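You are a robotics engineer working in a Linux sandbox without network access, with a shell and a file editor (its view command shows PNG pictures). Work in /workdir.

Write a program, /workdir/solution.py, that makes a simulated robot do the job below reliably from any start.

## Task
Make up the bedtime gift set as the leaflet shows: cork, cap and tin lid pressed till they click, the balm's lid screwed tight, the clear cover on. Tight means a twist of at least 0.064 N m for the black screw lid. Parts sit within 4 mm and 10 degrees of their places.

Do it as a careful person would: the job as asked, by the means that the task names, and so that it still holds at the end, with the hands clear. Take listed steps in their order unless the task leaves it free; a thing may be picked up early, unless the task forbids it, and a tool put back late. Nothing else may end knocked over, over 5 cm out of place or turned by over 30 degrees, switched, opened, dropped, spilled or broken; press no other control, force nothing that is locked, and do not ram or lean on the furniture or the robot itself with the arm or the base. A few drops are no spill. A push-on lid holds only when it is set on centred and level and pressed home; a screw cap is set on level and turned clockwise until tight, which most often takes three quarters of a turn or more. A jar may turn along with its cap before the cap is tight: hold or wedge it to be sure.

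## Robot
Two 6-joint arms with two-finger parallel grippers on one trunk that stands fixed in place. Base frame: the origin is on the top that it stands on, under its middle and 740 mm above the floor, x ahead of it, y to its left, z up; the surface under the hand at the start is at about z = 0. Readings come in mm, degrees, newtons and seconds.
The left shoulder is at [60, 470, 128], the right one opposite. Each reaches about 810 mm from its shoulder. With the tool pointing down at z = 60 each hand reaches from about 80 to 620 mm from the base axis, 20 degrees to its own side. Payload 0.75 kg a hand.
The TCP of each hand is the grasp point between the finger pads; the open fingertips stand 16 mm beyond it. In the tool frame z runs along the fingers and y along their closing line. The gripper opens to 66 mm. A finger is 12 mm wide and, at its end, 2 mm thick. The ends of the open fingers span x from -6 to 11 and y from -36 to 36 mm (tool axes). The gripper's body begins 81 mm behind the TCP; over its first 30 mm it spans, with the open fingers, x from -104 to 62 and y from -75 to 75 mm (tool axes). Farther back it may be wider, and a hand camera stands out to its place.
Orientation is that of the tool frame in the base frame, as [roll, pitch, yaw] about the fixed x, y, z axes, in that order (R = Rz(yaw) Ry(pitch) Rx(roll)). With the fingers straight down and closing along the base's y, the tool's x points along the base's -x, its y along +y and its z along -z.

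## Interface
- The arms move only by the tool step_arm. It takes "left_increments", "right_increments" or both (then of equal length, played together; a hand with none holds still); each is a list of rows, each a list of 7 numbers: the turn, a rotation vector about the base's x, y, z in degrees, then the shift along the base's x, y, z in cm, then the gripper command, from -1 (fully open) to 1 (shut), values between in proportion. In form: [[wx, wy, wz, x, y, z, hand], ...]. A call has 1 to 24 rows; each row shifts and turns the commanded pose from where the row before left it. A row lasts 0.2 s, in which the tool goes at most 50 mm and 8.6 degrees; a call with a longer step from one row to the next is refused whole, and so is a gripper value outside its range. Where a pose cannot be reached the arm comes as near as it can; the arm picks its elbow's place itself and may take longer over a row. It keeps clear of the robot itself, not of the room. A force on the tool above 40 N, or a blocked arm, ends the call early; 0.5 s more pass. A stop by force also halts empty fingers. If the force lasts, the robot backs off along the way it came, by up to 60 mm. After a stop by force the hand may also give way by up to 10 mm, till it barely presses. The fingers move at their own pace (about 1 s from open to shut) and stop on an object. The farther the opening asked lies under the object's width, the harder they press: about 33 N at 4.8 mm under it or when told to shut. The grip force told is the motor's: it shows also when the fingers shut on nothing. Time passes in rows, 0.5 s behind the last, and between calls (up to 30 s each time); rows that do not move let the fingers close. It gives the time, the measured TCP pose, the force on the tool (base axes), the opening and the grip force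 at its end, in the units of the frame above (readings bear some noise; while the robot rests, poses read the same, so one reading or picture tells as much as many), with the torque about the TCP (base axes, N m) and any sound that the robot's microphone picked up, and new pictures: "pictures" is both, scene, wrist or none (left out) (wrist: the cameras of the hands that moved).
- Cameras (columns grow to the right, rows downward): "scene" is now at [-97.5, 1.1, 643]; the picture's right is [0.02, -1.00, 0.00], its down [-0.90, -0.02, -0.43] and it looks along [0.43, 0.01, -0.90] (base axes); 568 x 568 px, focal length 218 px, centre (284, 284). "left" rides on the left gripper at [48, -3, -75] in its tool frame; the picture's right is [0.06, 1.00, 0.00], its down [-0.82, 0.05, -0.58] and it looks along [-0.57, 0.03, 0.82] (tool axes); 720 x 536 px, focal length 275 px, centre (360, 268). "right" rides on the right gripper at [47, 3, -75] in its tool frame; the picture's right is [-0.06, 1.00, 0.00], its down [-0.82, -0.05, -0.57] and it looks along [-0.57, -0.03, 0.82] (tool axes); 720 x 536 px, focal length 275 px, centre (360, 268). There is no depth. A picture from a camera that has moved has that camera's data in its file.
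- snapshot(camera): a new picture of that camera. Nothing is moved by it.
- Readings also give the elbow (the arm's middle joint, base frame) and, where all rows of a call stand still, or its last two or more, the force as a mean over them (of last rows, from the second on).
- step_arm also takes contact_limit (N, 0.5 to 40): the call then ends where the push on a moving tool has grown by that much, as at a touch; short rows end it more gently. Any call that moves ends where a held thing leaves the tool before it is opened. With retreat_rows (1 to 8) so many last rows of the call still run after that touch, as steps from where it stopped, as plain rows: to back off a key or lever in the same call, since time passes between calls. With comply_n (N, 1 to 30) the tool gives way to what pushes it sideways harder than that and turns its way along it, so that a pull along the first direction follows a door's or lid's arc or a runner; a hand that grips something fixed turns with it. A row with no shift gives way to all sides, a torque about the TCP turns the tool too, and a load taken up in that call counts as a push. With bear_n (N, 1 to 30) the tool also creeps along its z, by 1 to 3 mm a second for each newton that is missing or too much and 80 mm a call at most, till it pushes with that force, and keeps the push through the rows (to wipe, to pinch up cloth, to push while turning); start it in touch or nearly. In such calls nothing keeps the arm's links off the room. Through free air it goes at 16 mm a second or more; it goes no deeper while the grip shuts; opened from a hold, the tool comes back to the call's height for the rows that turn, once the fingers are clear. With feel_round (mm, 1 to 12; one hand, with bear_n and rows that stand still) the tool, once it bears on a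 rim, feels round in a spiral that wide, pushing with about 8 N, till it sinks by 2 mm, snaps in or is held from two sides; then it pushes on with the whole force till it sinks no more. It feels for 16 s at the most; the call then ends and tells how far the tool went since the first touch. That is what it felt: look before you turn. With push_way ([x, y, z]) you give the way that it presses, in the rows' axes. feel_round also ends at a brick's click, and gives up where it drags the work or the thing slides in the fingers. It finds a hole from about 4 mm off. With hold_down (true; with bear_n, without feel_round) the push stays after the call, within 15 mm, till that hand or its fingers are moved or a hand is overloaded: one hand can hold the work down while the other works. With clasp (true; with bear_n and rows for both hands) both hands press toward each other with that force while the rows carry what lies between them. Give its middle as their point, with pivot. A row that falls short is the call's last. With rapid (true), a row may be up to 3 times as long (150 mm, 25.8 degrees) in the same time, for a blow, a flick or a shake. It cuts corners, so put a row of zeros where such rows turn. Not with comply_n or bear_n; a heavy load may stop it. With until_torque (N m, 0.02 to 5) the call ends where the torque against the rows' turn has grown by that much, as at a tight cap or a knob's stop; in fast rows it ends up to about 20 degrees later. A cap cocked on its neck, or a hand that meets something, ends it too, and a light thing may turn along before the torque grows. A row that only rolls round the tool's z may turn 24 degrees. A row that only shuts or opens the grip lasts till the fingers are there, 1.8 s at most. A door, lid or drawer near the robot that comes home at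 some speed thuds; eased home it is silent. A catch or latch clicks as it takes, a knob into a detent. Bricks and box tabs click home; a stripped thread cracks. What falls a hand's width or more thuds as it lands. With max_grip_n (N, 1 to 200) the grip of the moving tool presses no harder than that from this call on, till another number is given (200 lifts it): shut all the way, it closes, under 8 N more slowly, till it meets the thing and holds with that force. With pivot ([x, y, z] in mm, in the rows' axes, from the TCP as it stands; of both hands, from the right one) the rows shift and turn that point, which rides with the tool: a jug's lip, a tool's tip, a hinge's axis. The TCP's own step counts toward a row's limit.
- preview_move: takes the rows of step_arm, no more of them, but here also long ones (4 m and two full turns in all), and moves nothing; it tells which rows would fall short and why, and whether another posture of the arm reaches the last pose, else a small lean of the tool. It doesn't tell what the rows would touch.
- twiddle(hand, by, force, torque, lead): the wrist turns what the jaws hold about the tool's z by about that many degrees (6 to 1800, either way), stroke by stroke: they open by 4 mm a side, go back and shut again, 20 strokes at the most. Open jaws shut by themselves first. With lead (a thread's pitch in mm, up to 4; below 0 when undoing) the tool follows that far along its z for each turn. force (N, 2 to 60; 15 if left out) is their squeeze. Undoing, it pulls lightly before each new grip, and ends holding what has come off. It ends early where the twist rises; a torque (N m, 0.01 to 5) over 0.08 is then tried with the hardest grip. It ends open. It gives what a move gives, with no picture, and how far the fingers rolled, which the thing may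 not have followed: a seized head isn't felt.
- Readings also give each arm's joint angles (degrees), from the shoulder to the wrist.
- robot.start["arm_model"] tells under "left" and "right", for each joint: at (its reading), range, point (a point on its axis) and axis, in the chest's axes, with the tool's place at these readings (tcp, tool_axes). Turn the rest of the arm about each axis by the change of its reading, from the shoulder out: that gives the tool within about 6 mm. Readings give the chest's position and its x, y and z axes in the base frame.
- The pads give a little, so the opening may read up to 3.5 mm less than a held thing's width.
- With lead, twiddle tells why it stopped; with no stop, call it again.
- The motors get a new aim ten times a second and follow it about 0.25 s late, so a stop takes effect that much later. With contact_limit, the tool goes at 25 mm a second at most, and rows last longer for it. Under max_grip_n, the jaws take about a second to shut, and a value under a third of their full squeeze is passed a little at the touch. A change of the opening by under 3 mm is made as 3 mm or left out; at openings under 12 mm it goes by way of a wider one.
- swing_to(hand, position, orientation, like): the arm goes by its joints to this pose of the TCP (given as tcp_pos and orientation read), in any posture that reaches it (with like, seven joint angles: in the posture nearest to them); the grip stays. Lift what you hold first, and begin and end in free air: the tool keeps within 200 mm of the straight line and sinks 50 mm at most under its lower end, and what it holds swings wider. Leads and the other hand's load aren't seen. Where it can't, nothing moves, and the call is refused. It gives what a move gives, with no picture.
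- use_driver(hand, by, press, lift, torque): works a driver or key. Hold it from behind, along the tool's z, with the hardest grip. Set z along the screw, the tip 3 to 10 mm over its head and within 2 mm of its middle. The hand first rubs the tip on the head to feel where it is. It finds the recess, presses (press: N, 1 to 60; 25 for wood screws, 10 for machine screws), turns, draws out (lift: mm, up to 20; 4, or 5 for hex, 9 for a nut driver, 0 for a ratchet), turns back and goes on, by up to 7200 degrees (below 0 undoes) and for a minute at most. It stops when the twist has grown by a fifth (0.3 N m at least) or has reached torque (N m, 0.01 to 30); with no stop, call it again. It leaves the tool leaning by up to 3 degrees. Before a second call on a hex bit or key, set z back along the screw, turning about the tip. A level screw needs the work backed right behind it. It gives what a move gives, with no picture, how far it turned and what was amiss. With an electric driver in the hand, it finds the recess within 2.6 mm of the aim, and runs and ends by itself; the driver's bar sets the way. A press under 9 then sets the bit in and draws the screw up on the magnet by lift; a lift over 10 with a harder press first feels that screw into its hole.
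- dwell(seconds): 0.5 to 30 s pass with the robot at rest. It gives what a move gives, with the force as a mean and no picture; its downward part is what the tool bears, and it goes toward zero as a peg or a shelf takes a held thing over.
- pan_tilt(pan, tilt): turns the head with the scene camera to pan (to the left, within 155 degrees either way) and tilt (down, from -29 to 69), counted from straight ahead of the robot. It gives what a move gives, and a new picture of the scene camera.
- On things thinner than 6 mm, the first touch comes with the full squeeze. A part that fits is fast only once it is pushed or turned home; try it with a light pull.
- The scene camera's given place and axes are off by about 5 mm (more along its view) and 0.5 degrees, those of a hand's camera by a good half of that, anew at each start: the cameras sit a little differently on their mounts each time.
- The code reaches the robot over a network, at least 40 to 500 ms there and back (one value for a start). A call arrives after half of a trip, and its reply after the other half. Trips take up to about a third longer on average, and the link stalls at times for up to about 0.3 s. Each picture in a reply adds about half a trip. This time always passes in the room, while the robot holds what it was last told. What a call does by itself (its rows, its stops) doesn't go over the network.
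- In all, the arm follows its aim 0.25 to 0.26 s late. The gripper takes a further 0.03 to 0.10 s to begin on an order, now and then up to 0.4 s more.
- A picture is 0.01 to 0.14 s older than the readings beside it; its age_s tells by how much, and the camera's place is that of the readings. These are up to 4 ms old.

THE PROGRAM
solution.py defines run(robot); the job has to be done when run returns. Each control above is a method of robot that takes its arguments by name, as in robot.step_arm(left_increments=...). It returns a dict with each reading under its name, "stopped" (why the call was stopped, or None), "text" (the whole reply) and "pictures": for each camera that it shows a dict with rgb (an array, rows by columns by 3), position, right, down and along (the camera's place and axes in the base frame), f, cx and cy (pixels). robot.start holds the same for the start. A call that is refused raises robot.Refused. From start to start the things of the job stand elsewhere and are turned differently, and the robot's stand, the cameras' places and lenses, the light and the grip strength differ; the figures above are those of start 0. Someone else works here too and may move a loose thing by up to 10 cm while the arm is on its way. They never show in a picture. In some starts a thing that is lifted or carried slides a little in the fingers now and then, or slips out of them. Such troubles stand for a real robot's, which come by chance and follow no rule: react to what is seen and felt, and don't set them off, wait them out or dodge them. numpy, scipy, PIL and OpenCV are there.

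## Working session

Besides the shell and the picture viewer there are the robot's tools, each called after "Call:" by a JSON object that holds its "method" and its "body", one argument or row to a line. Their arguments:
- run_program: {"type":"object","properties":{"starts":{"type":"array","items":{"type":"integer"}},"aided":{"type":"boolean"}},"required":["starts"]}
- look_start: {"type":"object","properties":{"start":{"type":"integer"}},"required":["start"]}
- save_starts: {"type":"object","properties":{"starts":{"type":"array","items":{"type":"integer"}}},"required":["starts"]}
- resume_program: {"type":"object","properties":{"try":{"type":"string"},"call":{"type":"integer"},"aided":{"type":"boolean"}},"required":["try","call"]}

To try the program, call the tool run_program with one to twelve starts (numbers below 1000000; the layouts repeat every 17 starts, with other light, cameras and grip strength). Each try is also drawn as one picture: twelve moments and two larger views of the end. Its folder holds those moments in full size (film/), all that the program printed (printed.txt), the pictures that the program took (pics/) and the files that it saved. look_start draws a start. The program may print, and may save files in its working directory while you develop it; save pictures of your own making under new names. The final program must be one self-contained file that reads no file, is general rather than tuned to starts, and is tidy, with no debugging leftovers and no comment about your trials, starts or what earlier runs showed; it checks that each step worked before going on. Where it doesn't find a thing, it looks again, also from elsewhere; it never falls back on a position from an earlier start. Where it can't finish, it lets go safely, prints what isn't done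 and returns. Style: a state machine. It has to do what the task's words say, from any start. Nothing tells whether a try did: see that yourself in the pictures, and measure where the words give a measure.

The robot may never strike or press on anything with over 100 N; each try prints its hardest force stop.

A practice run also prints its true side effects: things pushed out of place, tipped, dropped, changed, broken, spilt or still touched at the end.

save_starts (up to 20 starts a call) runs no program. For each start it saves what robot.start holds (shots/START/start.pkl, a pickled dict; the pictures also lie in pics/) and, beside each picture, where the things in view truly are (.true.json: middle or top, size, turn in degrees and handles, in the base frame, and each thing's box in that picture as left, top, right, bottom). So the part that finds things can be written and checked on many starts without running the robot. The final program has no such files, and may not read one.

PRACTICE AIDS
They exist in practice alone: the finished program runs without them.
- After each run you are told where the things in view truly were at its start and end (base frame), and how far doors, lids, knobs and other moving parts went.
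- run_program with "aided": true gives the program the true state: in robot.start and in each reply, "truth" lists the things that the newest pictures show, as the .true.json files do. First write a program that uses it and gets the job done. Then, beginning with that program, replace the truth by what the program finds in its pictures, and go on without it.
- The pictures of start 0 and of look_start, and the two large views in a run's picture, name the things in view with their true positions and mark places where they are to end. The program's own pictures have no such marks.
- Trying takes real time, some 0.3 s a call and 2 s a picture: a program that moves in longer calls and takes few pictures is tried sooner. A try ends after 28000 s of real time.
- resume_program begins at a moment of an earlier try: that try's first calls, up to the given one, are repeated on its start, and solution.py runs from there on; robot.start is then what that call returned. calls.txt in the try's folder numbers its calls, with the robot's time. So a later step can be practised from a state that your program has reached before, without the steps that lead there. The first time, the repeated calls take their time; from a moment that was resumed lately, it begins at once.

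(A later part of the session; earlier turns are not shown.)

```bash
cd /workdir; cat src/i_job.py
```

```text
# ---------------------------------------------------------------- the job

ATTEMPTS = 7  # troubles that one part may bring before the job is given up
TIGHT = 0.2  # N m beyond the wrist's friction: three times the twist that is asked for
THREAD = 480  # degrees that the screw lid runs freely at the least
TIP = (2.5, 0, 17.06)  # the end of the shut fingers, in the tool frame


class Job:
    """A state machine: each state does one thing, checks it, and names the next state."""

    def __init__(self, robot):
        self.robot = robot
        self.world = World(robot)
        self.to_do = list(FITS)
        self.arm = self.world.arms["left"]
        self.part = self.fit = self.plan = self.home = None
        self.shunned, self.troubles, self.fast = [], 0, False
        self.turned, self.twists = 0, [0.05, 0.05]

    def run(self):
        state = "survey"
        while state:
            trace_state(self, state)  #D
            try:
                state = getattr(self, state)()
            except (Trouble, self.robot.Refused, np.linalg.LinAlgError) as trouble:
                print(f"{state}: {trouble}")
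                note("TROUBLE", state, trouble)  #D
                self.troubles += 1
                state = self.after_trouble()
        print("Not done: " + ", ".join(self.to_do) if self.to_do else "The gift set is made up.")

    def after_trouble(self):
        if self.troubles < ATTEMPTS:
            return "recover"
        return "finish" if self.troubles < ATTEMPTS + 5 else None

    # ------------------------------------------------------------ states

    def survey(self):
        """Finds the boards, the box and every part, and with them the errors of the arms."""
        world = self.world
        for arm in world.arms.values():
            world.fit(arm.view(), arm.fingers, least=0.7)
        self.glance(self.robot.start, "box", *BOARDS)
        for arm in world.arms.values():
            world.scan(arm.view(), seek=False)
        for arm in world.arms.values():
            self.park(arm)
        for tilt in (60, 45):
            if not world.parts["leaflet"].trust:
                self.glance(self.robot.pan_tilt(pan=0, tilt=tilt), "leaflet", "box", *BOARDS)
        box = world.parts["box"]
        for board in [world.parts[name] for name in reversed(BOARDS) if world.parts[name].trust]:
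            arm = self.nearest_idle(board.pose()[:2, 3])
            for spot in around(board, 55):
                self.look_over(arm, spot, 300)
            self.find(box)
            self.look_over(arm, box.pose()[:2, 3], 170)
        for name in FITS:
            self.find(world.parts[name])
        return "choose"

    def choose(self):
        """Takes up the leaflet's next step."""
        if not self.to_do:
            return "finish"
        self.part, self.fit = self.world.parts[self.to_do[0]], FITS[self.to_do[0]]
        self.plan, self.shunned, self.troubles, self.fast, self.turned = None, [], 0, False, 0
        return "approach"

    def approach(self):
        """Hovers over the part, and makes sure that it and its neighbours are where they were."""
        world, part = self.world, self.part
        for _ in range(4):
            self.find(world.parts["box"])
            self.find(part)
            self.plan = self.choose_grip()
            arm = self.arm = self.plan.arm
            self.take_turn(arm)
            arm.opening = self.plan.opening
            expected, stance = part.pose(), part.shape
            self.travel(arm, raised(expected @ self.plan.hold, self.clearing() + 20))
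            there = part in world.scan(arm.view()) and part.shape is stance
            strayed = motion(part.pose(), expected)
            free = world.terrain(part).room(apply(part.pose() @ self.plan.hold, hand_points(arm.opening)))
            if there and free and norm(strayed[:3]) < 15 and norm(strayed[3:]) < 0.2:
                return "grasp"
        raise Trouble(f"the {part.name} is not where it seems to be")

    def grasp(self):
        """Shuts the fingers on the part, lifts it a little and sees how it is held."""
        world, arm, part, fit, plan = self.world, self.arm, self.part, self.fit, self.plan
        self.close_in(self.clearing() - 14)
        self.reach_round()
        self.home, middle = part.pose(), shift(*plan.point)
        planned = inv(plan.hold) @ middle
        astray = gap(inv(arm.pose()) @ self.home @ middle, planned) * (1, 0, 1, 0, 1, 0)
        arm.set_fingers(0, fit.force)
        if fit.soft and not self.gripping():  # a gentle grip shuts slowly
            arm.play([], 24)
        note("closed", arm.width, "of", plan.width, "force", arm.squeeze)  #D
        if not self.gripping():
            raise Trouble(f"the fingers have missed the {part.name}")
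        world.belief.put(part, arm.hand, nudge(planned, astray) @ inv(middle), doubt(0, 0))
        world.belief.loosen(part, self.in_fingers(0.9, 2.5 if self.large() else 0.4))
        arm.load, arm.sounds, self.turned = part, "", 0
        arm.go(raised(arm.pose(), 25), 8, look=True)
        self.check_load(arm.view())
        note("in hand vs plan", deg6(motion(inv(part.value), plan.hold)), "width", arm.width)  #D
        if norm(motion(part.value @ middle, planned)[:3]) > 9 and self.troubles < 3:
            print(f"The {part.name} has slid in the fingers; it is taken anew.")
            self.troubles += 1
            self.put_back()
            return "approach"
        return "carry" if plan.spot is None else "stand_up"

    def stand_up(self):
        """Sets a part that had fallen over on its foot, or lays it ready for that."""
        part = self.part
        if self.plan.stood:
            self.world.belief.put(part, self.arm.hand, part.value @ part.shape.lying, doubt(1, 1))
            part.shape = part.looks = SHAPES[part.name]
        self.home = self.plan.spot
        self.put_back()
        return "approach"

    def carry(self):
        """Brings the part over its place, and makes sure that the box is where it was."""
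        arm, box = self.arm, self.world.parts["box"]
        for _ in range(3):
            self.find(box)
            self.take_turn(arm)
            self.travel(arm, within_reach(arm, self.hand_for(self.fit.entry + 32)))
            view = arm.view()
            self.check_load(view)
            if self.check_host(view, on_plane(5, 2.5)):
                return "insert"
            box.trust = 0.0
        raise Trouble("the box is not where it seems to be")

    def insert(self):
        """Lowers the part into its place; where it catches, lifts it and aims anew."""
        arm, entry = self.arm, self.fit.entry
        for _ in range(5):
            self.line_up()
            self.lower(2 if self.fit.closure else entry - 3)
            for beyond in () if self.fit.closure else (3, 8):
                height = self.height()
                if 1.2 < height < entry - 3:
                    heights = np.linspace(height, -beyond, 2 + int(height / 2.5))[1:]
                    arm.follow([self.hand_for(h) for h in heights], look=True, free=False)
                    note("down", deg6(self.offset()), arm.reply[arm.side + "_force"])  #D
            view = arm.view()
            self.check_load(view)
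            self.check_host(view, on_plane(2, 1))
            note("seen", deg6(self.offset()), "entry", entry, self.robot.told(self.part.name))  #D
            if self.seated(6):
                return "screw" if self.fit.closure == "screw" else "release"
        raise Trouble(f"the {self.part.name} does not go into its place")

    def screw(self):
        """Turns the lid clockwise till the twist has risen or the wrist can turn no farther."""
        arm, stiff = self.arm, 0
        while not self.fast and arm.rolled() < 155:
            step = min(4 if stiff else 8 if self.turned >= THREAD else 24, 160 - arm.rolled())
            arm.roll(step)
            if not self.gripping():
                raise Trouble("the fingers have lost the screw lid")
            self.turned += step
            self.twists.append(arm.twist())
            friction = np.median(self.twists)
            stiff = stiff + 1 if arm.twist() > friction + TIGHT / 2 else 0
            note("SCREW", self.turned, "T", arm.twist(), "fr", friction, "Fz", arm.reply[arm.side + "_force"][2], "w", arm.width, self.robot.told("screw lid"), (self.robot.told("balm jar") or [0, 0])[1], (self.robot.told("box") or [0, 0])[1])  #D
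            if arm.twist() > friction + TIGHT:
                arm.play([], 3)
                self.fast = arm.twist() > friction + 0.75 * TIGHT
                note("SCREW held", arm.twist())  #D
            if stiff == 6:  # the box may be turning along
                arm.sink(self.part.pose()[:3, 3], 14)
        if self.fast and self.turned < 120:
            arm.roll(-self.turned - 15)
            self.fast, self.turned = False, 0
            raise Trouble("the screw lid is cocked on its neck")
        arm.bear(arm.q, self.part.pose()[:3, 3], 0)
        return "release"

    def regrip(self):
        """Takes hold of the screw lid anew, with the wrist turned back."""
        arm, part, plan = self.arm, self.part, self.plan
        if self.turned > 900:
            self.troubles = ATTEMPTS
            raise Trouble("the screw lid does not get tight")
        back = yaw_of(arm.pose()) + arm.rolled() + 110 - yaw_of(part.pose() @ plan.hold)
        plan.hold, arm.opening = turn("z", back) @ plan.hold, plan.opening
        self.travel(arm, raised(part.pose() @ plan.hold, 28))
        view = arm.view()
        self.check_host(view, on_plane(3, 1.5))
        self.world.fit(view, part)
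        self.reach_round()
        arm.set_fingers(0)
        note("closed", arm.width, "force", arm.squeeze, "rolled", arm.rolled())  #D
        if not self.gripping() or arm.width > plan.width + 0.5:
            raise Trouble("the fingers have missed the screw lid")
        arm.sink(part.pose()[:3, 3], 4)
        return "screw"

    def release(self):
        """Opens the fingers, with the part in its place."""
        self.let_go()
        self.suppose_seated()
        jolt = on_plane(3, 2.5) if self.large() else on_plane(1, 0.5)
        self.world.belief.loosen(self.world.parts["box"], jolt)
        return "inspect"

    def inspect(self):
        """Makes sure that the part sits in its place; if it seems not to, looks from other sides too."""
        world, arm, part, box = self.world, self.arm, self.part, self.world.parts["box"]
        if self.fit.closure == "press":
            self.fast = "snap" in arm.sounds
        for aside in (0, 40, -40):
            self.find(box)
            self.take_turn(arm)
            self.suppose_seated()
            x, y, top = apply(part.pose(), (0, 0, part.shape.height))
            over = within_reach(arm, raised(part.pose() @ self.plan.hold, self.clearing()))
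            self.travel(arm, overlook(arm, (x, y + aside), top + 55) if aside else over)
            view = arm.view()
            box.trust *= self.check_host(view, on_plane(3, 1.5), least=0.35 if part.name == "cover" else 0.5)
            there = box.trust and world.fit(view, part, doubt((3, 3, 9), (6, 7, 3 * bool(part.shape.period))))
            note("RESULT", part.name, there, deg6(self.offset()), self.robot.told(part.name), "box", self.robot.told("box"))  #D
            if there and self.seated():
                if self.fit.closure and not self.fast:
                    return "press" if self.fit.closure == "press" else "regrip"
                self.to_do.pop(0)
                return "choose"
        world.belief.hand_over(part, None)
        part.trust *= bool(there)
        raise Trouble(f"the {part.name} does not sit in its place")

    def press(self):
        """Presses a lid home with the ends of the shut fingers."""
        world, arm, part = self.world, self.arm, self.part
        facing = frame(arm.pose()[:3, :3]) @ shift(*-np.array(TIP))

        def top():
            return apply(part.pose(), (0, 0, part.shape.height))

        def over():
            return apply(arm.pose(), TIP) - top()

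        arm.set_fingers(0)
        arm.go(shift(*top() + (0, 0, 7)) @ facing, 8, shake=3)
        for _ in range(4):
            error = gap(shift(*top() + (0, 0, 5)) @ facing, arm.pose())
            note("tip err", deg6(error))  #D
            if norm(error[:2]) < 1.5:
                break
            arm.correct(error)
        for _ in range(3):
            if arm.lag(top()) < 2.5:
                arm.sink(top(), max(0, over()[2]) + 3)
        touching = arm.q
        note("touch", over(), arm.lag(top()), arm.reply[arm.side + "_force"])  #D
        with suppress(Trouble):  # a stop by force ends the push
            for force in (3, 5.5, 8, 10, 12, 14, 16, 19):
                if "snap" not in arm.sounds:
                    touching = touching - 0.7 * arm.turns_for(np.r_[over()[:2], 0, 0, 0, 0])
                    arm.bear(touching, top(), force)
                    note("press", force, over(), arm.reply[arm.side + "_force"], self.robot.told(part.name))  #D
        arm.bear(touching, top(), 0)
        world.belief.loosen(part, doubt((0.5, 0.5, 2), (1, 1, 0)))
        world.belief.loosen(world.parts["box"], on_plane(1, 0.5))
        arm.go(raised(arm.pose(), 15), 8)
        arm.opening = self.plan.opening
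        if "snap" not in arm.sounds:
            raise Trouble(f"the {part.name} has not clicked")
        return "inspect"

    def recover(self):
        """Goes on from whatever a failed step has left in the hand."""
        world, arm, part = self.world, self.arm, self.part
        if not part:
            return "survey"
        arm.play([], 1)
        if arm.load and self.turned:
            return "release"
        if arm.load and not self.gripping():
            part.may_have_fallen()
            if norm(self.offset()[:2]) < 25:
                return "release"
            world.stand(part, upright(*part.pose()[:2, 3], 0))
            part.trust, part.looks, arm.load = 0.0, part.shape, None
        if arm.load and self.troubles % 2 and self.plan.spot is None:
            return "carry"
        self.free_hand()
        if part.parent:
            return "inspect"
        self.shunned += [self.plan] if self.plan else []
        return "approach"

    def finish(self):
        """Takes the empty hands clear of the work."""
        self.free_hand()
        for arm in self.world.arms.values():
            self.park(arm)
        return None

    # ------------------------------------------------------------ looking

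    def glance(self, reply, *names):
        """Seeks large things in a picture of the scene camera."""
        world = self.world
        view = world.scene(reply)
        for part in [world.parts[name] for name in names if not world.parts[name].trust]:
            world.search(view, [part])
            if part.trust:
                world.belief.loosen(part, on_plane(3, 1.5))
                part.trust = FOUND

    def nearest_idle(self, spot):
        idle = [arm for arm in self.world.arms.values() if not arm.load]
        return min(idle, key=lambda arm: norm(arm.chain.shoulder[:2] - spot))

    def look_over(self, arm, spot, height):
        self.take_turn(arm)
        arm.opening = WIDEST
        self.travel(arm, overlook(arm, spot, height))
        view = arm.view()
        self.world.fit(view, arm.fingers, least=0.7)
        self.world.scan(view)

    def find(self, part):
        """Looks from ever farther afield until the part shows."""
        last = around(part, 0) + around(part, 70) if part.value is not None else []
        places = [spot for other in self.world.present() if other.name in FLATS for spot in around(other, 80)]
        table = [np.array((x, y)) for y in (450, 150, -150, -450) for x in (200, 400)]
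        for looks, spot in enumerate(last + last + places + table):
            if part.trust:
                return
            if last and looks == len(last):
                part.may_have_fallen()
            self.look_over(self.nearest_idle(spot), spot, 240)
        if not part.trust:
            self.troubles += 3
            raise Trouble(f"the {part.name} is not to be seen")

    def check_host(self, view, wider, least=0.45):
        """Updates the box and what bears the part in it; tells whether the box is there."""
        world, host = self.world, self.world.parts[self.fit.host]
        there = world.fit(view, world.parts["box"], wider, least=least, slack=0.3 if host.parent else 0.1)
        foam = world.parts["foam"]
        if foam.parent and foam is not self.part:
            world.belief.loosen(foam, on_plane(0.3, 0.15))
            there = world.fit(view, foam, least=0.6) or there
        if host.name not in FLATS:
            world.belief.loosen(host, on_plane(0.3, 0.15 * bool(host.shape.period)))
            world.fit(view, host)
        return there is not False

    def check_load(self, view):
        """Updates where the part sits in the fingers."""
        world, part = self.world, self.part
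        if not self.gripping():
            raise Trouble(f"the {part.name} has slipped out")
        if self.fit.soft:
            if self.large():
                world.belief.loosen(part, self.in_fingers(2.5, 4))
            across = shift(*self.fit.point) @ turn("z", 0 if self.large() else yaw_of(self.plan.hold))
            world.fit_squash(view, part, across, self.arm.width / self.plan.width)
        world.belief.loosen(part, self.in_fingers(0.15, 0.2 if self.large() else 0.03))
        world.fit(view, part, self.in_fingers(3.5, 4 if self.large() else 0), self.in_fingers(7, 14))

    # ------------------------------------------------------------ moving

    def travel(self, arm, goal, look=True):
        arm.follow(route(self.world, arm, goal), look)
        if arm.adrift:
            arm.anchor()

    def parking(self, arm):
        x, y, _ = arm.chain.shoulder
        return overlook(arm, (x + 270, y - 70 * np.sign(y)), 260)

    def park(self, arm):
        if norm(arm.pose()[:3, 3] - self.parking(arm)[:3, 3]) > 40 or arm.adrift:
            self.travel(arm, self.parking(arm), look=False)

    def take_turn(self, arm):
        """Gets the other arm out of this one's way."""
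        for other in self.world.arms.values():
            if other is not arm:
                self.park(other)

    def choose_grip(self):
        where = self.part.pose()[:3, 3]
        planner = plan_transfer if self.part.shape.lying is None else plan_righting
        for arm in sorted(self.world.arms.values(), key=lambda a: norm(a.chain.shoulder - where)):
            plan = planner(self.world, arm, self.part, self.shunned)
            if plan:
                return plan
        self.look_over(self.nearest_idle(where[:2]), where[:2], 170)
        raise Trouble(f"no grip on the {self.part.name} leaves room for the hand")

    def close_in(self, height):
        """Lowers the open fingers to that height over their hold, and makes sure that the part is there."""
        arm, part = self.arm, self.part
        arm.go(raised(part.pose() @ self.plan.hold, height), 12, look=True)
        if self.world.fit(arm.view(), part, on_plane(3, 3), least=0.36) is False:
            part.trust *= bool(part.parent)
            raise Trouble(f"the {part.name} is not between the fingers")

    def reach_round(self):
        """Lowers the open fingers round the part."""
        arm, part, hold = self.arm, self.part, self.plan.hold
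        self.close_in(0.5)
        for left in range(4, -1, -1):
            error = gap(part.pose() @ hold, arm.pose())
            miss = norm(error[:3] * (1, 1, 1 if self.fit.closure else 0.5))
            note("grip err", deg6(error), arm.reply[arm.side + "_force"])  #D
            if miss < 1.7 or not left:
                break
            if miss > 9 or (left < 3 and miss > 4):
                raise Trouble(f"the fingers do not get round the {part.name}")
            arm.correct(0.75 * error)

    def line_up(self):
        """Brings the part just over its place, so that the shoulder's arc leads into it."""
        arm, part, entry = self.arm, self.part, self.fit.entry
        watched = self.large() and not self.fit.soft
        allowed = 2.2 if len(self.fit.way) > 1 else 0.85
        if self.height() > entry + 20:
            arm.go(self.hand_for(entry + 14), 7)
        elif self.height() < entry + 8:
            arm.go(raised(arm.pose(), entry + 12 - self.height()), 7)
        arm.go(self.hand_for(entry + 4.5), 4, look=True, shake=self.shake())
        for attempt in range(7):
            if attempt < 2 or watched:
                view = arm.view()
                self.check_load(view)
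                self.check_host(view, on_plane(2, 1))
            error, point = gap(self.target(entry), part.pose()), part.pose()[:3, 3]
            over, arc = -error[2], arm.rates(point)[:3, SHOULDER]
            error[:2] += over * arc[:2] / arc[2]
            error[5] *= bool(part.shape.period)
            note("hover", deg6(error), "over", over)  #D
            astray = norm(error[:2]) + abs(error[5]) * part.shape.radius * 0.7
            if not 1.0 < over < 9 or astray > 3.3 + allowed:
                arm.go(self.hand_for(entry + 11), 4)
                arm.go(self.hand_for(entry + 4.5), 4, look=attempt < 1 or watched, shake=self.shake())
            elif astray > allowed:
                arm.trim(point, error, self.shake(), look=attempt < 1 or watched)
            else:
                return

    def lower(self, height):
        """Sinks the part to that height over its place, and wiggles it where something bears it."""
        arm = self.arm
        for _ in range(5):
            point = self.part.pose()[:3, 3]
            left, lag = self.height() - height, max(0, arm.lag(point))
            if left < 0 or lag > 9:
                return
            arm.sink(point, min(left + 2.5 + lag / 2, 13 - lag), self.shake() * (lag > 3.5))
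            note("sunk", left, "lag", lag, arm.lag(point), deg6(self.offset()), arm.reply[arm.side + "_force"])  #D

    def let_go(self):
        arm, part = self.arm, self.part
        arm.ease(part.pose()[:3, 3])
        self.world.belief.hand_over(part, None)
        part.looks, arm.load = part.shape, None
        arm.set_fingers(self.plan.width + 9)

    def suppose_seated(self):
        part, fit = self.part, self.fit
        self.world.belief.put(part, self.world.parts[fit.host], fit.place @ turn("z", self.plan.spin),
                              doubt((0.6, 0.6, 0.8 + bool(fit.closure)), (1, 1, 1.5 * bool(part.shape.period))))

    def put_back(self):
        """Sets the part down at its home: where it was taken from, unless it is being stood up."""
        arm, part = self.arm, self.part
        away = gap(part.pose(), self.home)
        if norm(away[:2]) > 10 or norm(away[3:]) > 0.3:
            self.travel(arm, raised(self.home, 12) @ inv(part.value), look=False)
        with suppress(Trouble):  # it may touch down early
            arm.go(raised(self.home, -2) @ inv(part.value), 4, free=False)
        self.let_go()
        self.world.belief.put(part, None, self.home, doubt((3, 3, 0.5), (0.3, 0.3, 3)))
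        arm.go(raised(arm.pose(), 35), 12)

    def free_hand(self):
        """Lets go of whatever the fingers hold, where it is safe."""
        if self.arm.load and self.turned:
            self.let_go()
        elif self.arm.load:
            self.put_back()
        elif self.plan:
            self.arm.set_fingers(max(self.arm.width, self.plan.opening))

    # ------------------------------------------------------------ measures

    def seat(self):
        return self.world.parts[self.fit.host].pose() @ self.fit.place @ turn("z", self.plan.spin)

    def target(self, height):
        """The part's pose when it is so high over its place."""
        return raised(self.seat() @ self.fit.sidestep(height), height)

    def hand_for(self, height):
        return self.target(height) @ inv(self.part.value)

    def offset(self):
        return gap(self.part.pose(), self.seat())

    def height(self):
        return self.offset()[2]

    def seated(self, leeway=0.0):
        """Whether the part is in its place; a lid that is not yet fast may stand proud."""
        offset = self.offset()
        proud = self.fit.entry - 2.5 if self.fit.closure and not self.fast else 3.0
        slant = 2 + leeway / 2 if self.large() else 8
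        return norm(offset[:2]) < 3.5 + leeway and offset[2] < proud and np.degrees(norm(offset[3:5])) < slant

    def clearing(self):
        """How far the hand has to rise from its hold to be well clear of the part."""
        return self.part.shape.height - self.plan.point[2] + 32

    def large(self):
        return self.part.shape.radius > 50

    def shake(self):
        return 1.5 if self.large() else 3.0

    def gripping(self):
        arm, width = self.arm, self.plan.width
        return arm.squeeze > 3.5 and (4 if self.fit.soft else width - 6) < arm.width < width + 5

    def in_fingers(self, mm, degrees):
        """The doubt of the held part's pose, if it may have slid and turned so much in the fingers."""
        A = adjoint(inv(self.part.value) @ shift(PAD, 0, self.fit.depth))
        return A @ doubt((mm, 0.6 * mm, mm), (0.6 * degrees, degrees, 0.6 * degrees)) @ A.T


def around(part, apart):
    """The part's middle, or two spots so far before and behind it."""
    return [part.pose()[:2, 3] + (x, 0) for x in sorted({-apart, apart})]
```

```bash
cd /workdir; cat src/d_parts.py; cat src/g_world.py
```

```text
# ---------------------------------------------------------------- the parts of the set

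def slab(colour, a, b, low, high, x=0.0, y=0.0):
    return Solid(np.vstack([oblong(a, b, z, x, y) for z in (low, high)]), colour)


def posts(a, b, low, high):
    return np.stack([oblong(a, b, low), oblong(a, b, high)], axis=1)


def roll_on(colour):
    return Shape([lathe(colour, (10, 0), (11, 1), (11, 46), (10.4, 69.4), (9.8, 70))],
                 [loop(circle(10.2, 70))])


def board(a, b):
    return Shape([slab(None, a, b, 0, BOARD_TOP)], [loop(oblong(a - 16, b - 16, BOARD_TOP))],
                 period=180, bulk=[slab(None, a, b, 0, BOARD_TOP - 5)])


def clear_cover():
    """The glass shows by its edges alone; the ribbon and the bow are solid."""
    t = np.arange(16) * np.pi / 8
    out = (1 + np.cos(t)) / 2
    solids = [block("gold", 20, 18, 100.5, 121.3, 4.2), slab("gold", 16.2, 211, 101.4, 101.9)]
    for s in (1, -1):
        solids.append(slab("gold", 16.2, 0.5, 0, 101.9, y=s * 105.4))
        solids.append(Solid(np.vstack([
            np.c_[k * (6.8 + 5.6 * out), s * (6 + 38.2 * out), 112.3 + 7.5 * np.sin(t)]
            for k in (1, -1)]), "gold"))
    return Shape(solids, [loop(oblong(140, 209.6, 101.5)), posts(140, 209.6, 0, 101.5)],
                 period=180, bulk=solids + [slab(None, 144, 214, 0, 101.5)])


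FLOOR, BOX_TOP, FOAM_TOP, BOARD_TOP = 6.0, 34.0, 20.0, 12.0

# Where the leaflet has each thing, on the foam: x to the back, y to the left.
HOLES = {"salts jar": (31, 66), "mist bottle": (34, 2), "candle tin": (30, -63),
         "purple roll-on": (-37, 76), "green roll-on": (-37, 33),
         "balm jar": (-35, -19), "tea caddy": (-35, -73)}

SHAPES = {
    "box": Shape(
        [slab(None, 148, 218, 0, FLOOR)]
        + [slab(None, 3.1, 206.4, 0, BOX_TOP, x=s * 66.65) for s in (1, -1)]
        + [slab(None, 136.4, 3.1, 0, BOX_TOP, y=s * 101.65) for s in (1, -1)],
        [loop(oblong(148, 218, z)) for z in (0, FLOOR)]
        + [loop(oblong(a, a + 70, z)) for a in (136.4, 130.2) for z in (FLOOR, BOX_TOP)]
        + [posts(136.4, 206.4, FLOOR, BOX_TOP)], period=180),
    "foam": Shape(
        [slab(None, 128, 198, 0, FOAM_TOP)],
        [loop(oblong(128, 198, z)) for z in (0, FOAM_TOP)]
        + [loop(circle(r, FOAM_TOP, *HOLES[name])) for name, r in (
            ("salts jar", 21.6), ("mist bottle", 16.6), ("candle tin", 25.6),
            ("purple roll-on", 11.7), ("green roll-on", 11.7))]
        + [loop(oblong(37.5, 37.5, FOAM_TOP, *HOLES["balm jar"])),
           loop(oblong(41.5, 29.5, FOAM_TOP, *HOLES["tea caddy"]))], period=360),
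    "cover": clear_cover(),
    "goods board": board(280, 250),
    "packaging board": board(335, 250),
    "leaflet": Shape(
        [Solid(np.vstack([oblong(1, 420, z, x) for x, z in ((-76, 0), (-73, 0), (77, 264))]), "paper")],
        period=360, bulk=[slab(None, 17, 420, 0, 29.5 * k + 25, x=17 * k - 68) for k in range(9)]),
    "salts jar": Shape([lathe("pale", (18.6, 0), (21, 2.4), (21, 51.3), (18.1, 57)),
                        lathe("pale", (18.1, 57), (18.1, 64))], [loop(circle(14.25, 64))]),
    "mist bottle": Shape([lathe("blue", (13.5, 0), (16, 2.5), (16, 66), (11.5, 72.4)),
                          lathe("gold", (9.1, 72.4), (9.1, 82.3)),
                          lathe(None, (6, 82.3), (6, 90))], [loop(circle(6.1, 90))]),
    "candle tin": Shape([lathe("copper", (23.3, 0), (25, 1.7), (25, 41.3)),
                         lathe("copper", (23.1, 41.3), (23.1, 48))], [loop(circle(22.2, 48))]),
    "purple roll-on": roll_on("purple"),
    "green roll-on": roll_on("green"),
    "balm jar": Shape([block("yellow", 36, 36, 0, 37.2, 3.4),
                       lathe("yellow", (13.7, 37.2), (13.7, 44.5))],
                      [loop(circle(11.4, 44.5))], period=90),
    "tea caddy": Shape([block("teal", 40, 28, 0, 56, 1.5), block("metal", 39.8, 28.8, 52, 59.8, 2)],
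                       [loop(oblong(37.4, 25, 60, r=1)), loop(oblong(40, 28, 50, r=1.5))]
                       + [loop(oblong(20.5, 23.3, x)[:, ::-1] + (0, 0, 32.65)) for x in (20, -20)], period=180),
    "cork": Shape([lathe("cork", (13.5, 0), (13.7, 7.3)), lathe("cork", (18.1, 7.3), (18.2, 19))],
                  [loop(circle(18.2, 19))]),
    "spray cap": Shape([lathe("white", (12.5, 0), (12.5, 24), (11.5, 25))]),
    "tin lid": Shape([lathe("copper", (25.8, 0), (25.8, 6.5), (25.2, 12.7))], [loop(circle(25.15, 12.7))]),
    "screw lid": Shape([lathe("black", (16.9, 0), (16.9, 12), (16.5, 13))], [loop(circle(16.5, 13))]),
}

# The ranges of hue (degrees), saturation and brightness.
COLOURS = {
    "purple": ((235, 320), (0.2, 1), (0, 1)), "blue": ((200, 250), (0.15, 1), (0, 1)),
    "teal": ((150, 205), (0.2, 1), (0, 1)), "green": ((80, 155), (0.2, 1), (0, 1)),
    "yellow": ((33, 60), (0.42, 1), (0, 1)), "brown": ((22, 40), (0.4, 1), (0, 0.9)),
    "copper": ((8, 28), (0.42, 1), (0, 1)), "pink": ((-20, 22), (0.12, 0.55), (0.3, 1)),
    "white": ((0, 360), (0, 0.28), (0.45, 1)), "grey": ((0, 360), (0, 0.3), (0, 0.48)),
}

# The colours that a thing shows, and their least share of it; large and tall things come first.
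TINTS = {
    "box": (("purple",), 0.3), "packaging board": (("grey",), 0.2), "goods board": (("grey",), 0.3),
    "leaflet": (("white", "pink"), 0.3), "foam": (("pink",), 0.3), "cover": (("yellow", "brown"), 0.6),
    "mist bottle": (("blue",), 0.15), "green roll-on": (("green",), 0.3),
    "purple roll-on": (("purple",), 0.3), "salts jar": (("white", "pink"), 0.5),
    "tea caddy": (("teal", "white"), 0.5), "candle tin": (("copper", "white", "green"), 0.5),
    "balm jar": (("yellow",), 0.15), "spray cap": (("white",), 0.35), "cork": (("brown",), 0.55),
    "tin lid": (("copper",), 0.6), "screw lid": (("grey",), 0.6),
}


@lru_cache(maxsize=None)
def fingers(opening):
    """The fingers, in the tool frame, with the edges of them that the hand's camera sees."""
    blade = [(7, 0, 17.06), (-2, 0, 17.06), (7, 2.3, 17.06), (-2, 2.3, 17.06),
             (8.3, 0.4, 13), (8.3, 3.95, 13), (-3.8, 0.4, 13), (-3.8, 3.95, 13),
             (16, 4.1, -25), (16, 20.3, -25), (-17.5, 20.3, -25),
             (-24.7, 6.1, -45), (-24.7, 29, -45), (19, 6.1, -45), (19, 29, -45)]
    root = [(x, y, z) for x in (-31, 22) for y in (5, 60) for z in (-40, -81)]
    lines = [[(5.6, -0.07, 17.06), (-0.6, -0.07, 17.06)],
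             [(8.3, 3.95, 13), (16, 20.31, -25)], [(-3.79, 0.39, 13), (-24.67, 6.11, -45)]]
    sides = [lambda p, s=s: (np.array(p) + (0, opening / 2, 0)) * (1, s, 1) for s in (1, -1)]
    return Shape([Solid(side(p)) for side in sides for p in (blade, root)],
                 [side(lines) for side in sides], period=360)


class Part(Body):
    def __init__(self, name, shape):
        super().__init__()
        self.name, self.shape = name, shape
        self.looks = shape  # differs from the shape while the fingers squash it
        self.stances = [shape]  # the shapes in which it is sought
        self.trust = 0.0  # how well pictures have borne out its place; 0 if it is missing

    def may_have_fallen(self):
        shape = SHAPES[self.name]
        if shape.radius < 30 and shape.height > 20:
            self.stances = [shape, *shape.fallen()]


# ---------------------------------------------------------------- keeping track of the things

FOUND, SURE = 0.5, 0.85  # levels of trust
FLATS = {"packaging board": BOARD_TOP, "goods board": BOARD_TOP, "box": FLOOR, "foam": FOAM_TOP}
BOARDS = ("packaging board", "goods board")


def on_plane(mm, degrees):
    return doubt((mm, mm, 0), (0, 0, degrees))


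def askew(shape):
    """The added doubt of a fallen thing's pose: it may lie across an edge."""
    return doubt((0, 0, 4), (0, 7, 0)) * (shape.lying is not None)


def covers(part, points, margin=0):
    """Which points lie over or under the part, grown by the margin."""
    local = apply(inv(part.pose()), points)[..., :2]
    if not part.shape.period:
        return np.linalg.norm(local, axis=-1) < part.shape.radius + margin
    return (np.abs(local) < part.shape.corners[:, :2].max(0) + margin).all(-1)


def rides_on(body, other):
    return body.parent is not None and (body.parent is other or rides_on(body.parent, other))


def weight(match):
    """How far a match counts as a find: less if much of the thing is hidden."""
    return match.merit * min(1, 0.55 + 0.6 * match.seen)


class World:
    def __init__(self, robot):
        self.robot = robot
        self.belief = Belief()
        self.arms = {side: Arm(robot, side, self.belief) for side in ("left", "right")}
        self.head = Body()
        self.parts = {name: Part(name, SHAPES[name]) for name in TINTS}

    def present(self):
        return [part for part in self.parts.values() if part.trust]

    def scene(self, reply):
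        picture = reply["pictures"]["scene"]
        self.belief.put(self.head, None, camera_pose(picture), doubt((5, 5, 8), 0.5))
        return View(picture, self.head)

    def blockers(self, view, *left_out):
        eye = view.camera.pose()
        things = [part for part in self.present() if part.name not in BOARDS]
        things += [arm.fingers for arm in self.arms.values()]
        return ([(thing.looks, inv(thing.pose()) @ eye) for thing in things if thing not in left_out]
                + [(arm.base if arm.camera is view.camera else arm.links, eye) for arm in self.arms.values()])

    def laden(self, part):
        """The part and all that rides on it, and their shape as a whole."""
        group = [part] + [other for other in self.present() if rides_on(other, part)]
        if len(group) == 1:
            return group, part.looks
        shapes = [member.looks.mapped(inv(part.pose()) @ member.pose()) for member in group]
        return group, Shape([solid for shape in shapes for solid in shape.solids],
                            [shape.marks for shape in shapes], 360)

    def match(self, view, part, extra=0):
        pose, covariance = self.belief.guess(part, view.camera)
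        group, shape = self.laden(part) if part.name == "box" else ([part], part.looks)
        return view.match(shape, pose, covariance + extra, self.blockers(view, *group))

    def accept(self, view, part, match, slack=0.1):
        unsure = doubt(4, 1.2) if part.name in BOARDS else doubt(slack, slack)  # their twin edges deceive
        temper = np.linalg.inv(np.eye(6) + match.information @ unsure)
        self.belief.observe(part, view.camera, match.pose, temper @ match.information, temper @ match.pull)

    def fit(self, view, part, *doubts, least=0.45, slack=0.1):
        """Updates the part's pose from the view, allowing for the doubts if that fits better.

        Tells whether the part was there, or None if too little of it is in sight.
        """
        best, extra = self.match(view, part), 0
        for wider in doubts:
            if best.merit < 0.8 and best.seen > 0.2:
                match = self.match(view, part, wider)
                if match.merit * min(1, match.seen / best.seen + 0.1) > best.merit + 0.15:
                    best, extra = match, wider
        good = best.support > least and best.seen > 0.12
        trace_fit(self, view, part, best, extra, good, least)  #D
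        if good:
            self.belief.loosen(part, extra)
            self.accept(view, part, best, slack)
            return True
        return False if best.seen > 0.45 else None

    def fit_squash(self, view, part, axes, scale):
        """Finds how much a held part is narrowed and sheared along the y of these axes."""
        def merit(guess):
            part.looks = part.shape.squashed(axes, *guess)
            return self.match(view, part).merit

        best = max((np.array([scale, shear]) for shear in np.linspace(-0.2, 0.2, 9)), key=merit)
        for step in (0.02, 0.01, 0.005):
            best = max(best + step * np.array([(0, 0), (1, 0), (-1, 0), (0, 1), (0, -1)]), key=merit)
        note("squash", best, "guess", scale)  #D
        part.looks = part.shape.squashed(axes, *best)

    def scan(self, view, seek=True):
        """Checks the loose things near the camera, the clearest first, and seeks the doubtful ones."""
        eye = view.camera.pose()[:3, 3]
        near = [part for part in self.present() if not part.parent and part.name != "leaflet"
                and norm(part.pose()[:3, 3] - eye) < 520]
        for part in near:
            self.belief.loosen(part, on_plane(0.2, 0.1 * bool(part.shape.period)))
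        for part in [part for part in near if not self.fit(view, part, least=0.72, slack=0.2)]:
            there = self.fit(view, part, on_plane(5, 4), least=0.4 if part.name == "box" else 0.45, slack=0.3)
            if there is False:
                part.trust = 0.0
            if not there:
                near.remove(part)
        for part in near:
            part.trust += 0.3
        self.search(view, [part for part in self.parts.values()
                           if seek and part.trust < SURE and not part.parent and part.name != "leaflet"])
        return near

    def search(self, view, parts):
        """Seeks the parts all over the view; a better find replaces a doubtful one."""
        for group in ([p for p in parts if p.shape.radius > 50], [p for p in parts if p.shape.radius <= 50]):
            finds = {part: self.best_place(view, part) for part in group}
            while finds:
                part = max(finds, key=lambda p: weight(finds[p][0]))
                match, place, stance = finds.pop(part)
                if weight(match) > max(FOUND, part.trust):
                    part.shape = part.looks = stance
                    self.stand(part, place)
                    self.accept(view, part, match, 0.3)
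                    part.trust = weight(match)
                    for other, (_, spot, _) in finds.items():
                        if spot is not None and norm(spot[:2, 3] - place[:2, 3]) < 40 + part.shape.radius:
                            finds[other] = self.best_place(view, other)

    def best_place(self, view, part):
        """The best match of the part in the view, with its place and its stance.

        A lying shape can borrow the straight edges of other things, so it has to win by a margin.
        """
        return max(((*self.locate(view, part, stance), stance) for stance in part.stances),
                   key=lambda find: weight(find[0]) - 0.15 * (find[2].lying is not None))

    def locate(self, view, part, stance):
        group, whole = self.laden(part)
        shape, blockers = stance if len(group) == 1 else whole, self.blockers(view, *group)
        half = 45 if part.name == "leaflet" else shape.period / 2
        yaws = np.arange(-half, half, max(3, 300 / shape.radius)) if half else [0]
        tints = TINTS[part.name] if len(group) == 1 else (("purple", "pink"), 0.15)
        spread_of = np.sqrt(self.belief.guess(view.camera, None)[1].diagonal())
        tilt = 0.3 + np.degrees(spread_of[3:].max())
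        loose = doubt((30, 30, 0.5 + spread_of[:3].max()), (tilt, tilt, 20)) + askew(shape)
        base, best, place = inv(view.camera.pose()), Match(None), None
        for pose in view.sweep(shape, tints, self.spots(view, group), yaws, blockers):
            match = view.match(shape, base @ pose, view.narrowed(shape, base @ pose, loose, 2.5), blockers)
            if match.seen > 0.35 and weight(match) > weight(best):
                best, place = match, pose
        trace_search(self, view, part, best)  #D
        return best, place

    def spots(self, view, group):
        """The free places in view where the group's first part could stand."""
        size = group[0].shape.radius
        others = [other for other in self.present() if other not in group]
        flats = [other for other in others if other.name in FLATS and group[0].name not in BOARDS
                 and other.shape.radius > size]
        levels = [0] + [flat.pose()[2, 3] + FLATS[flat.name] for flat in flats]
        found = []
        for level in {round(level) for level in levels}:
            spots = view.floor(level, 3 if size < 50 else 4)
            under = np.array([np.ones(len(spots))] + [covers(flat, spots) for flat in flats])
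            found.append(spots[np.round((under.T * levels).max(1)) == level])
        spots = np.vstack(found)
        spots = spots[(np.abs(spots[:, :2] - (350, 0)) < (350 if size > 200 else 280, 600)).all(1)]
        if self.parts["box"] in flats:  # its walls look like the sides of a purple thing
            spots = spots[covers(self.parts["box"], spots, -28) | ~covers(self.parts["box"], spots, 9)]
        if self.parts["foam"] in flats:  # an empty hole looks like a dark lid
            for hole in apply(self.parts["foam"].pose(), np.array([(*hole, 0) for hole in HOLES.values()])):
                spots = spots[np.linalg.norm((spots - hole)[:, :2], axis=1) > 14]
        for other in others:
            if other not in flats and (group[0].name in BOARDS) <= (other.name in BOARDS):
                spots = spots[~covers(other, spots)]
        return spots

    def stand(self, part, pose):
        """Sets the part down; one without a front is taken to face the way the goods board does."""
        board = self.parts["goods board"]
        if board.trust and not part.shape.period:
            pose = pose @ turn("z", yaw_of(board.pose()))
        level = doubt((30, 30, 0.4), (0.1, 0.1, 20 * bool(part.shape.period)))
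        self.belief.put(part, None, pose, level + askew(part.shape))

    def free_spots(self, terrain, radius):
        """Level places of that radius on the table or on a board, with room round them."""
        boards = [self.parts[name] for name in BOARDS if self.parts[name].trust]
        for x, y in np.mgrid[155:471:30, -450:451:30].reshape(2, -1).T:
            ring = circle(radius, 0, x, y, n=12)
            level = BOARD_TOP * any(covers(board, ring).all() for board in boards)
            if terrain.headroom(np.vstack([ring, (x, y, 0)]), 12) + level >= 0:
                yield np.array([x, y, level])

    def terrain(self, *left_out):
        solids = [apply(part.pose(), solid.corners) for part in self.parts.values()
                  if part.value is not None and part not in left_out for solid in part.shape.bulk]
        return Terrain(solids + [solid.corners for arm in self.arms.values() for solid in arm.base.solids])


class Terrain:
    """The height of whatever stands on the table, on a grid."""

    CELL, CORNER = 2.0, np.array([-200.0, -800.0])

    def __init__(self, solids):
        self.maps = {0: np.zeros((800, 550), np.float32)}
        for corners in sorted(solids, key=lambda c: c[:, 2].max()):
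            outline = cv2.convexHull(np.int32((corners[:, :2] - self.CORNER) / self.CELL * 16))
            cv2.fillConvexPoly(self.maps[0], outline, float(corners[:, 2].max()), shift=4)

    def headroom(self, points, margin):
        """How far the points stay above everything within that margin of them."""
        if margin not in self.maps:
            cells = 2 * round(margin / self.CELL) + 1
            disc = cv2.getStructuringElement(cv2.MORPH_ELLIPSE, (cells, cells))
            self.maps[margin] = cv2.dilate(self.maps[0], disc)
        x, y = np.clip(np.round((points[:, :2] - self.CORNER) / self.CELL), 0, (549, 799)).astype(int).T
        return (points[:, 2] - self.maps[margin][y, x]).min()

    def room(self, points):
        """The widest of a few margins that the points keep; 0 if they keep none."""
        return max([0] + [m for m in (2, 4, 8, 12) if self.headroom(points, m) > min(m, 2)])


def between(a, b, count):
    return np.linspace(np.array(a, float), np.array(b, float), count)


@lru_cache(maxsize=None)
def hand_points(opening):
    """Points on the underside of a hand, in the tool frame."""
    rails = [between(a, b, 12) for a, b in (
        ((7, 0, 17), (19, 6, -45)), ((7, 2.3, 17), (19, 29, -45)),
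        ((-2, 0, 17), (-25, 6, -45)), ((-2, 2.3, 17), (-25, 29, -45)))]
    finger = np.vstack(rails + [[(x, y, -55) for x in (-25, 0, 22) for y in (15, 30, 40)]])
    finger = finger + (0, opening / 2, 0)
    body = [(x, y, -81) for x in np.linspace(-104, 62, 12) for y in np.linspace(-75, 75, 11)]
    camera = [(x, y, -70) for x in (37, 57) for y in (-12, 12)]
    wrist = [circle(r, z, n=12) for r, z in ((65, -125), (55, -170), (55, -215))]
    return np.vstack([finger, finger * (1, -1, 1), body, camera, *wrist])
```

```bash
cd /workdir; ls runs | tail -60 | tr '\n' ' '; echo; grep -h "RESULT" runs/017_*/log.txt | head -20
```

```text
017_start27 017_start30 017_start32 017_start33 017_start7 018_start1 018_start10 018_start22 018_start3 018_start4 018_start6 018_start8 018_start9 019_start1 019_start10 019_start22 019_start3 019_start4 019_start9 020_start1 020_start12 020_start22 020_start3 020_start4 021_start37 021_start40 021_start43 021_start45 021_start46 021_start48 021_start51 021_start52 021_start56 021_start61 021_start64 021_start67 022_start100 022_start103 022_start111 022_start70 022_start72 022_start75 022_start76 022_start83 022_start87 022_start89 022_start92 022_start93 023_start0 023_start1 023_start10 023_start11 023_start13 023_start14 023_start15 023_start2 023_start4 023_start5 023_start7 023_start8 
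 26   117 RESULT foam True [-0.1  -0.19  0.07  0.24 -0.23  0.16] ([300.0, -79.0, 16.0], -83.0, 0, [6.0, 26.0]) box ([301.0, -80.0, 17.0], -83.0, 0, [0.0, 34.0])
 41   159 RESULT salts jar True [ 0.36  0.38  0.53 -0.01  0.17  0.  ] ([322.0, -10.0, 38.0], -83.0, 0, [6.0, 70.0]) box ([300.0, -80.0, 17.0], -83.0, 0, [0.0, 34.0])
 55   201 RESULT mist bottle True [ 0.88 -0.43 -0.15 -0.27 -0.47 -0.  ] ([333.0, -73.0, 51.0], -82.0, 0, [6.0, 96.0]) box ([300.0, -80.0, 17.0], -83.0, 0, [0.0, 34.0])
 67   237 RESULT candle tin True [-0.31 -0.23 -1.56 -0.48  0.27 -0.  ] ([337.0, -139.0, 30.0], -82.0, 0, [6.0, 54.0]) box ([300.0, -80.0, 17.0], -83.0, 0, [0.0, 34.0])
 78   270 RESULT tin lid True [-0.11 -0.35  1.25  0.12 -0.71  0.01] ([336.0, -139.0, 53.0], 127.0, 0, [47.0, 59.0]) box ([300.0, -80.0, 17.0], -83.0, 0, [0.0, 34.0])
 88   290 RESULT tin lid True [-0.03 -0.12  0.09 -0.11 -0.93  0.01] ([336.0, -139.0, 52.0], 127.0, 0, [46.0, 58.0]) box ([300.0, -80.0, 17.0], -83.0, 0, [0.0, 34.0])
102   330 RESULT spray cap True [-0.48 -0.45  0.69  0.21  0.14  0.  ] ([333.0, -74.0, 89.0], 98.0, 0, [76.0, 101.0]) box ([300.0, -80.0, 17.0], -83.0, 0, [0.0, 34.0])
113   351 RESULT spray cap True [-0.53 -0.25 -0.57  0.46  0.4   0.  ] ([333.0, -74.0, 88.0], 98.0, 0, [75.0, 100.0]) box ([300.0, -80.0, 17.0], -83.0, 0, [0.0, 34.0])
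125   391 RESULT cork True [ 0.36  0.29 -0.79 -0.73 -0.37  0.  ] ([322.0, -10.0, 74.0], 127.0, 0, [64.0, 84.0]) box ([300.0, -80.0, 17.0], -83.0, 0, [0.0, 34.0])
134   410 RESULT cork True [ 0.29  0.11 -1.95 -0.73 -0.34  0.  ] ([322.0, -10.0, 73.0], 127.0, 0, [62.0, 83.0]) box ([300.0, -80.0, 17.0], -83.0, 0, [0.0, 34.0])
146   448 RESULT balm jar True [ 0.61  0.45 -1.03 -0.18 -0.74  0.09] ([267.0, -103.0, 29.0], -83.0, 0, [6.0, 51.0]) box ([300.0, -80.0, 17.0], -83.0, 0, [0.0, 34.0])
157   483 RESULT tea caddy True [ 0.38 -0.34 -0.62  0.42 -1.09  0.34] ([273.0, -158.0, 36.0], -82.0, 0, [6.0, 66.0]) box ([300.0, -80.0, 17.0], -83.0, 0, [0.0, 34.0])
181   541 RESULT screw lid True [ 0.51  0.34  1.86  1.69 -0.24  0.02] ([268.0, -101.0, 52.0], -55.0, 0, [45.0, 58.0]) box ([300.0, -79.0, 17.0], -83.0, 0, [0.0, 34.0])
201   589 RESULT screw lid True [ 0.16 -0.25  0.42  0.05  1.7  -0.01] ([268.0, -101.0, 50.0], 33.0, 0, [43.0, 56.0]) box ([300.0, -79.0, 17.0], -83.0, 0, [0.0, 34.0])
219   624 RESULT screw lid True [ 0.39 -0.24 -0.24  0.12  1.71 -0.01] ([268.0, -102.0, 49.0], -72.0, 0, [42.0, 55.0]) box ([301.0, -79.0, 17.0], -83.0, 0, [0.0, 34.0])
232   668 RESULT green roll-on True [-0.08  0.15  1.38  0.45 -0.37  0.  ] ([260.0, -50.0, 41.0], -83.0, 0, [6.0, 76.0]) box ([301.0, -79.0, 17.0], -83.0, 0, [0.0, 34.0])
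244   709 RESULT purple roll-on True [ 0.37  0.18  1.79  0.2   0.24  0.  ] ([256.0, -7.0, 41.0], -83.0, 0, [6.0, 76.0]) box ([301.0, -79.0, 17.0], -83.0, 0, [0.0, 34.0])
257   752 RESULT cover True [-1.16 -0.86  1.14 -0.02  0.35  0.04] ([299.0, -81.0, 67.0], -83.0, 0, [6.0, 127.0]) box ([301.0, -79.0, 17.0], -83.0, 0, [0.0, 34.0])
 26   112 RESULT foam True [ 0.01 -0.02 -0.04  0.01 -0.17  0.03] ([301.0, 41.0, 16.0], -109.0, 0, [6.0, 26.0]) box ([301.0, 42.0, 17.0], -109.0, 0, [0.0, 34.0])
 44   153 RESULT salts jar True [ 0.23  0.52  0.31 -0.31 -0.18 -0.  ] ([353.0, 94.0, 38.0], -110.0, 0, [6.0, 70.0]) box ([301.0, 42.0, 17.0], -109.0, 0, [0.0, 34.0])
```

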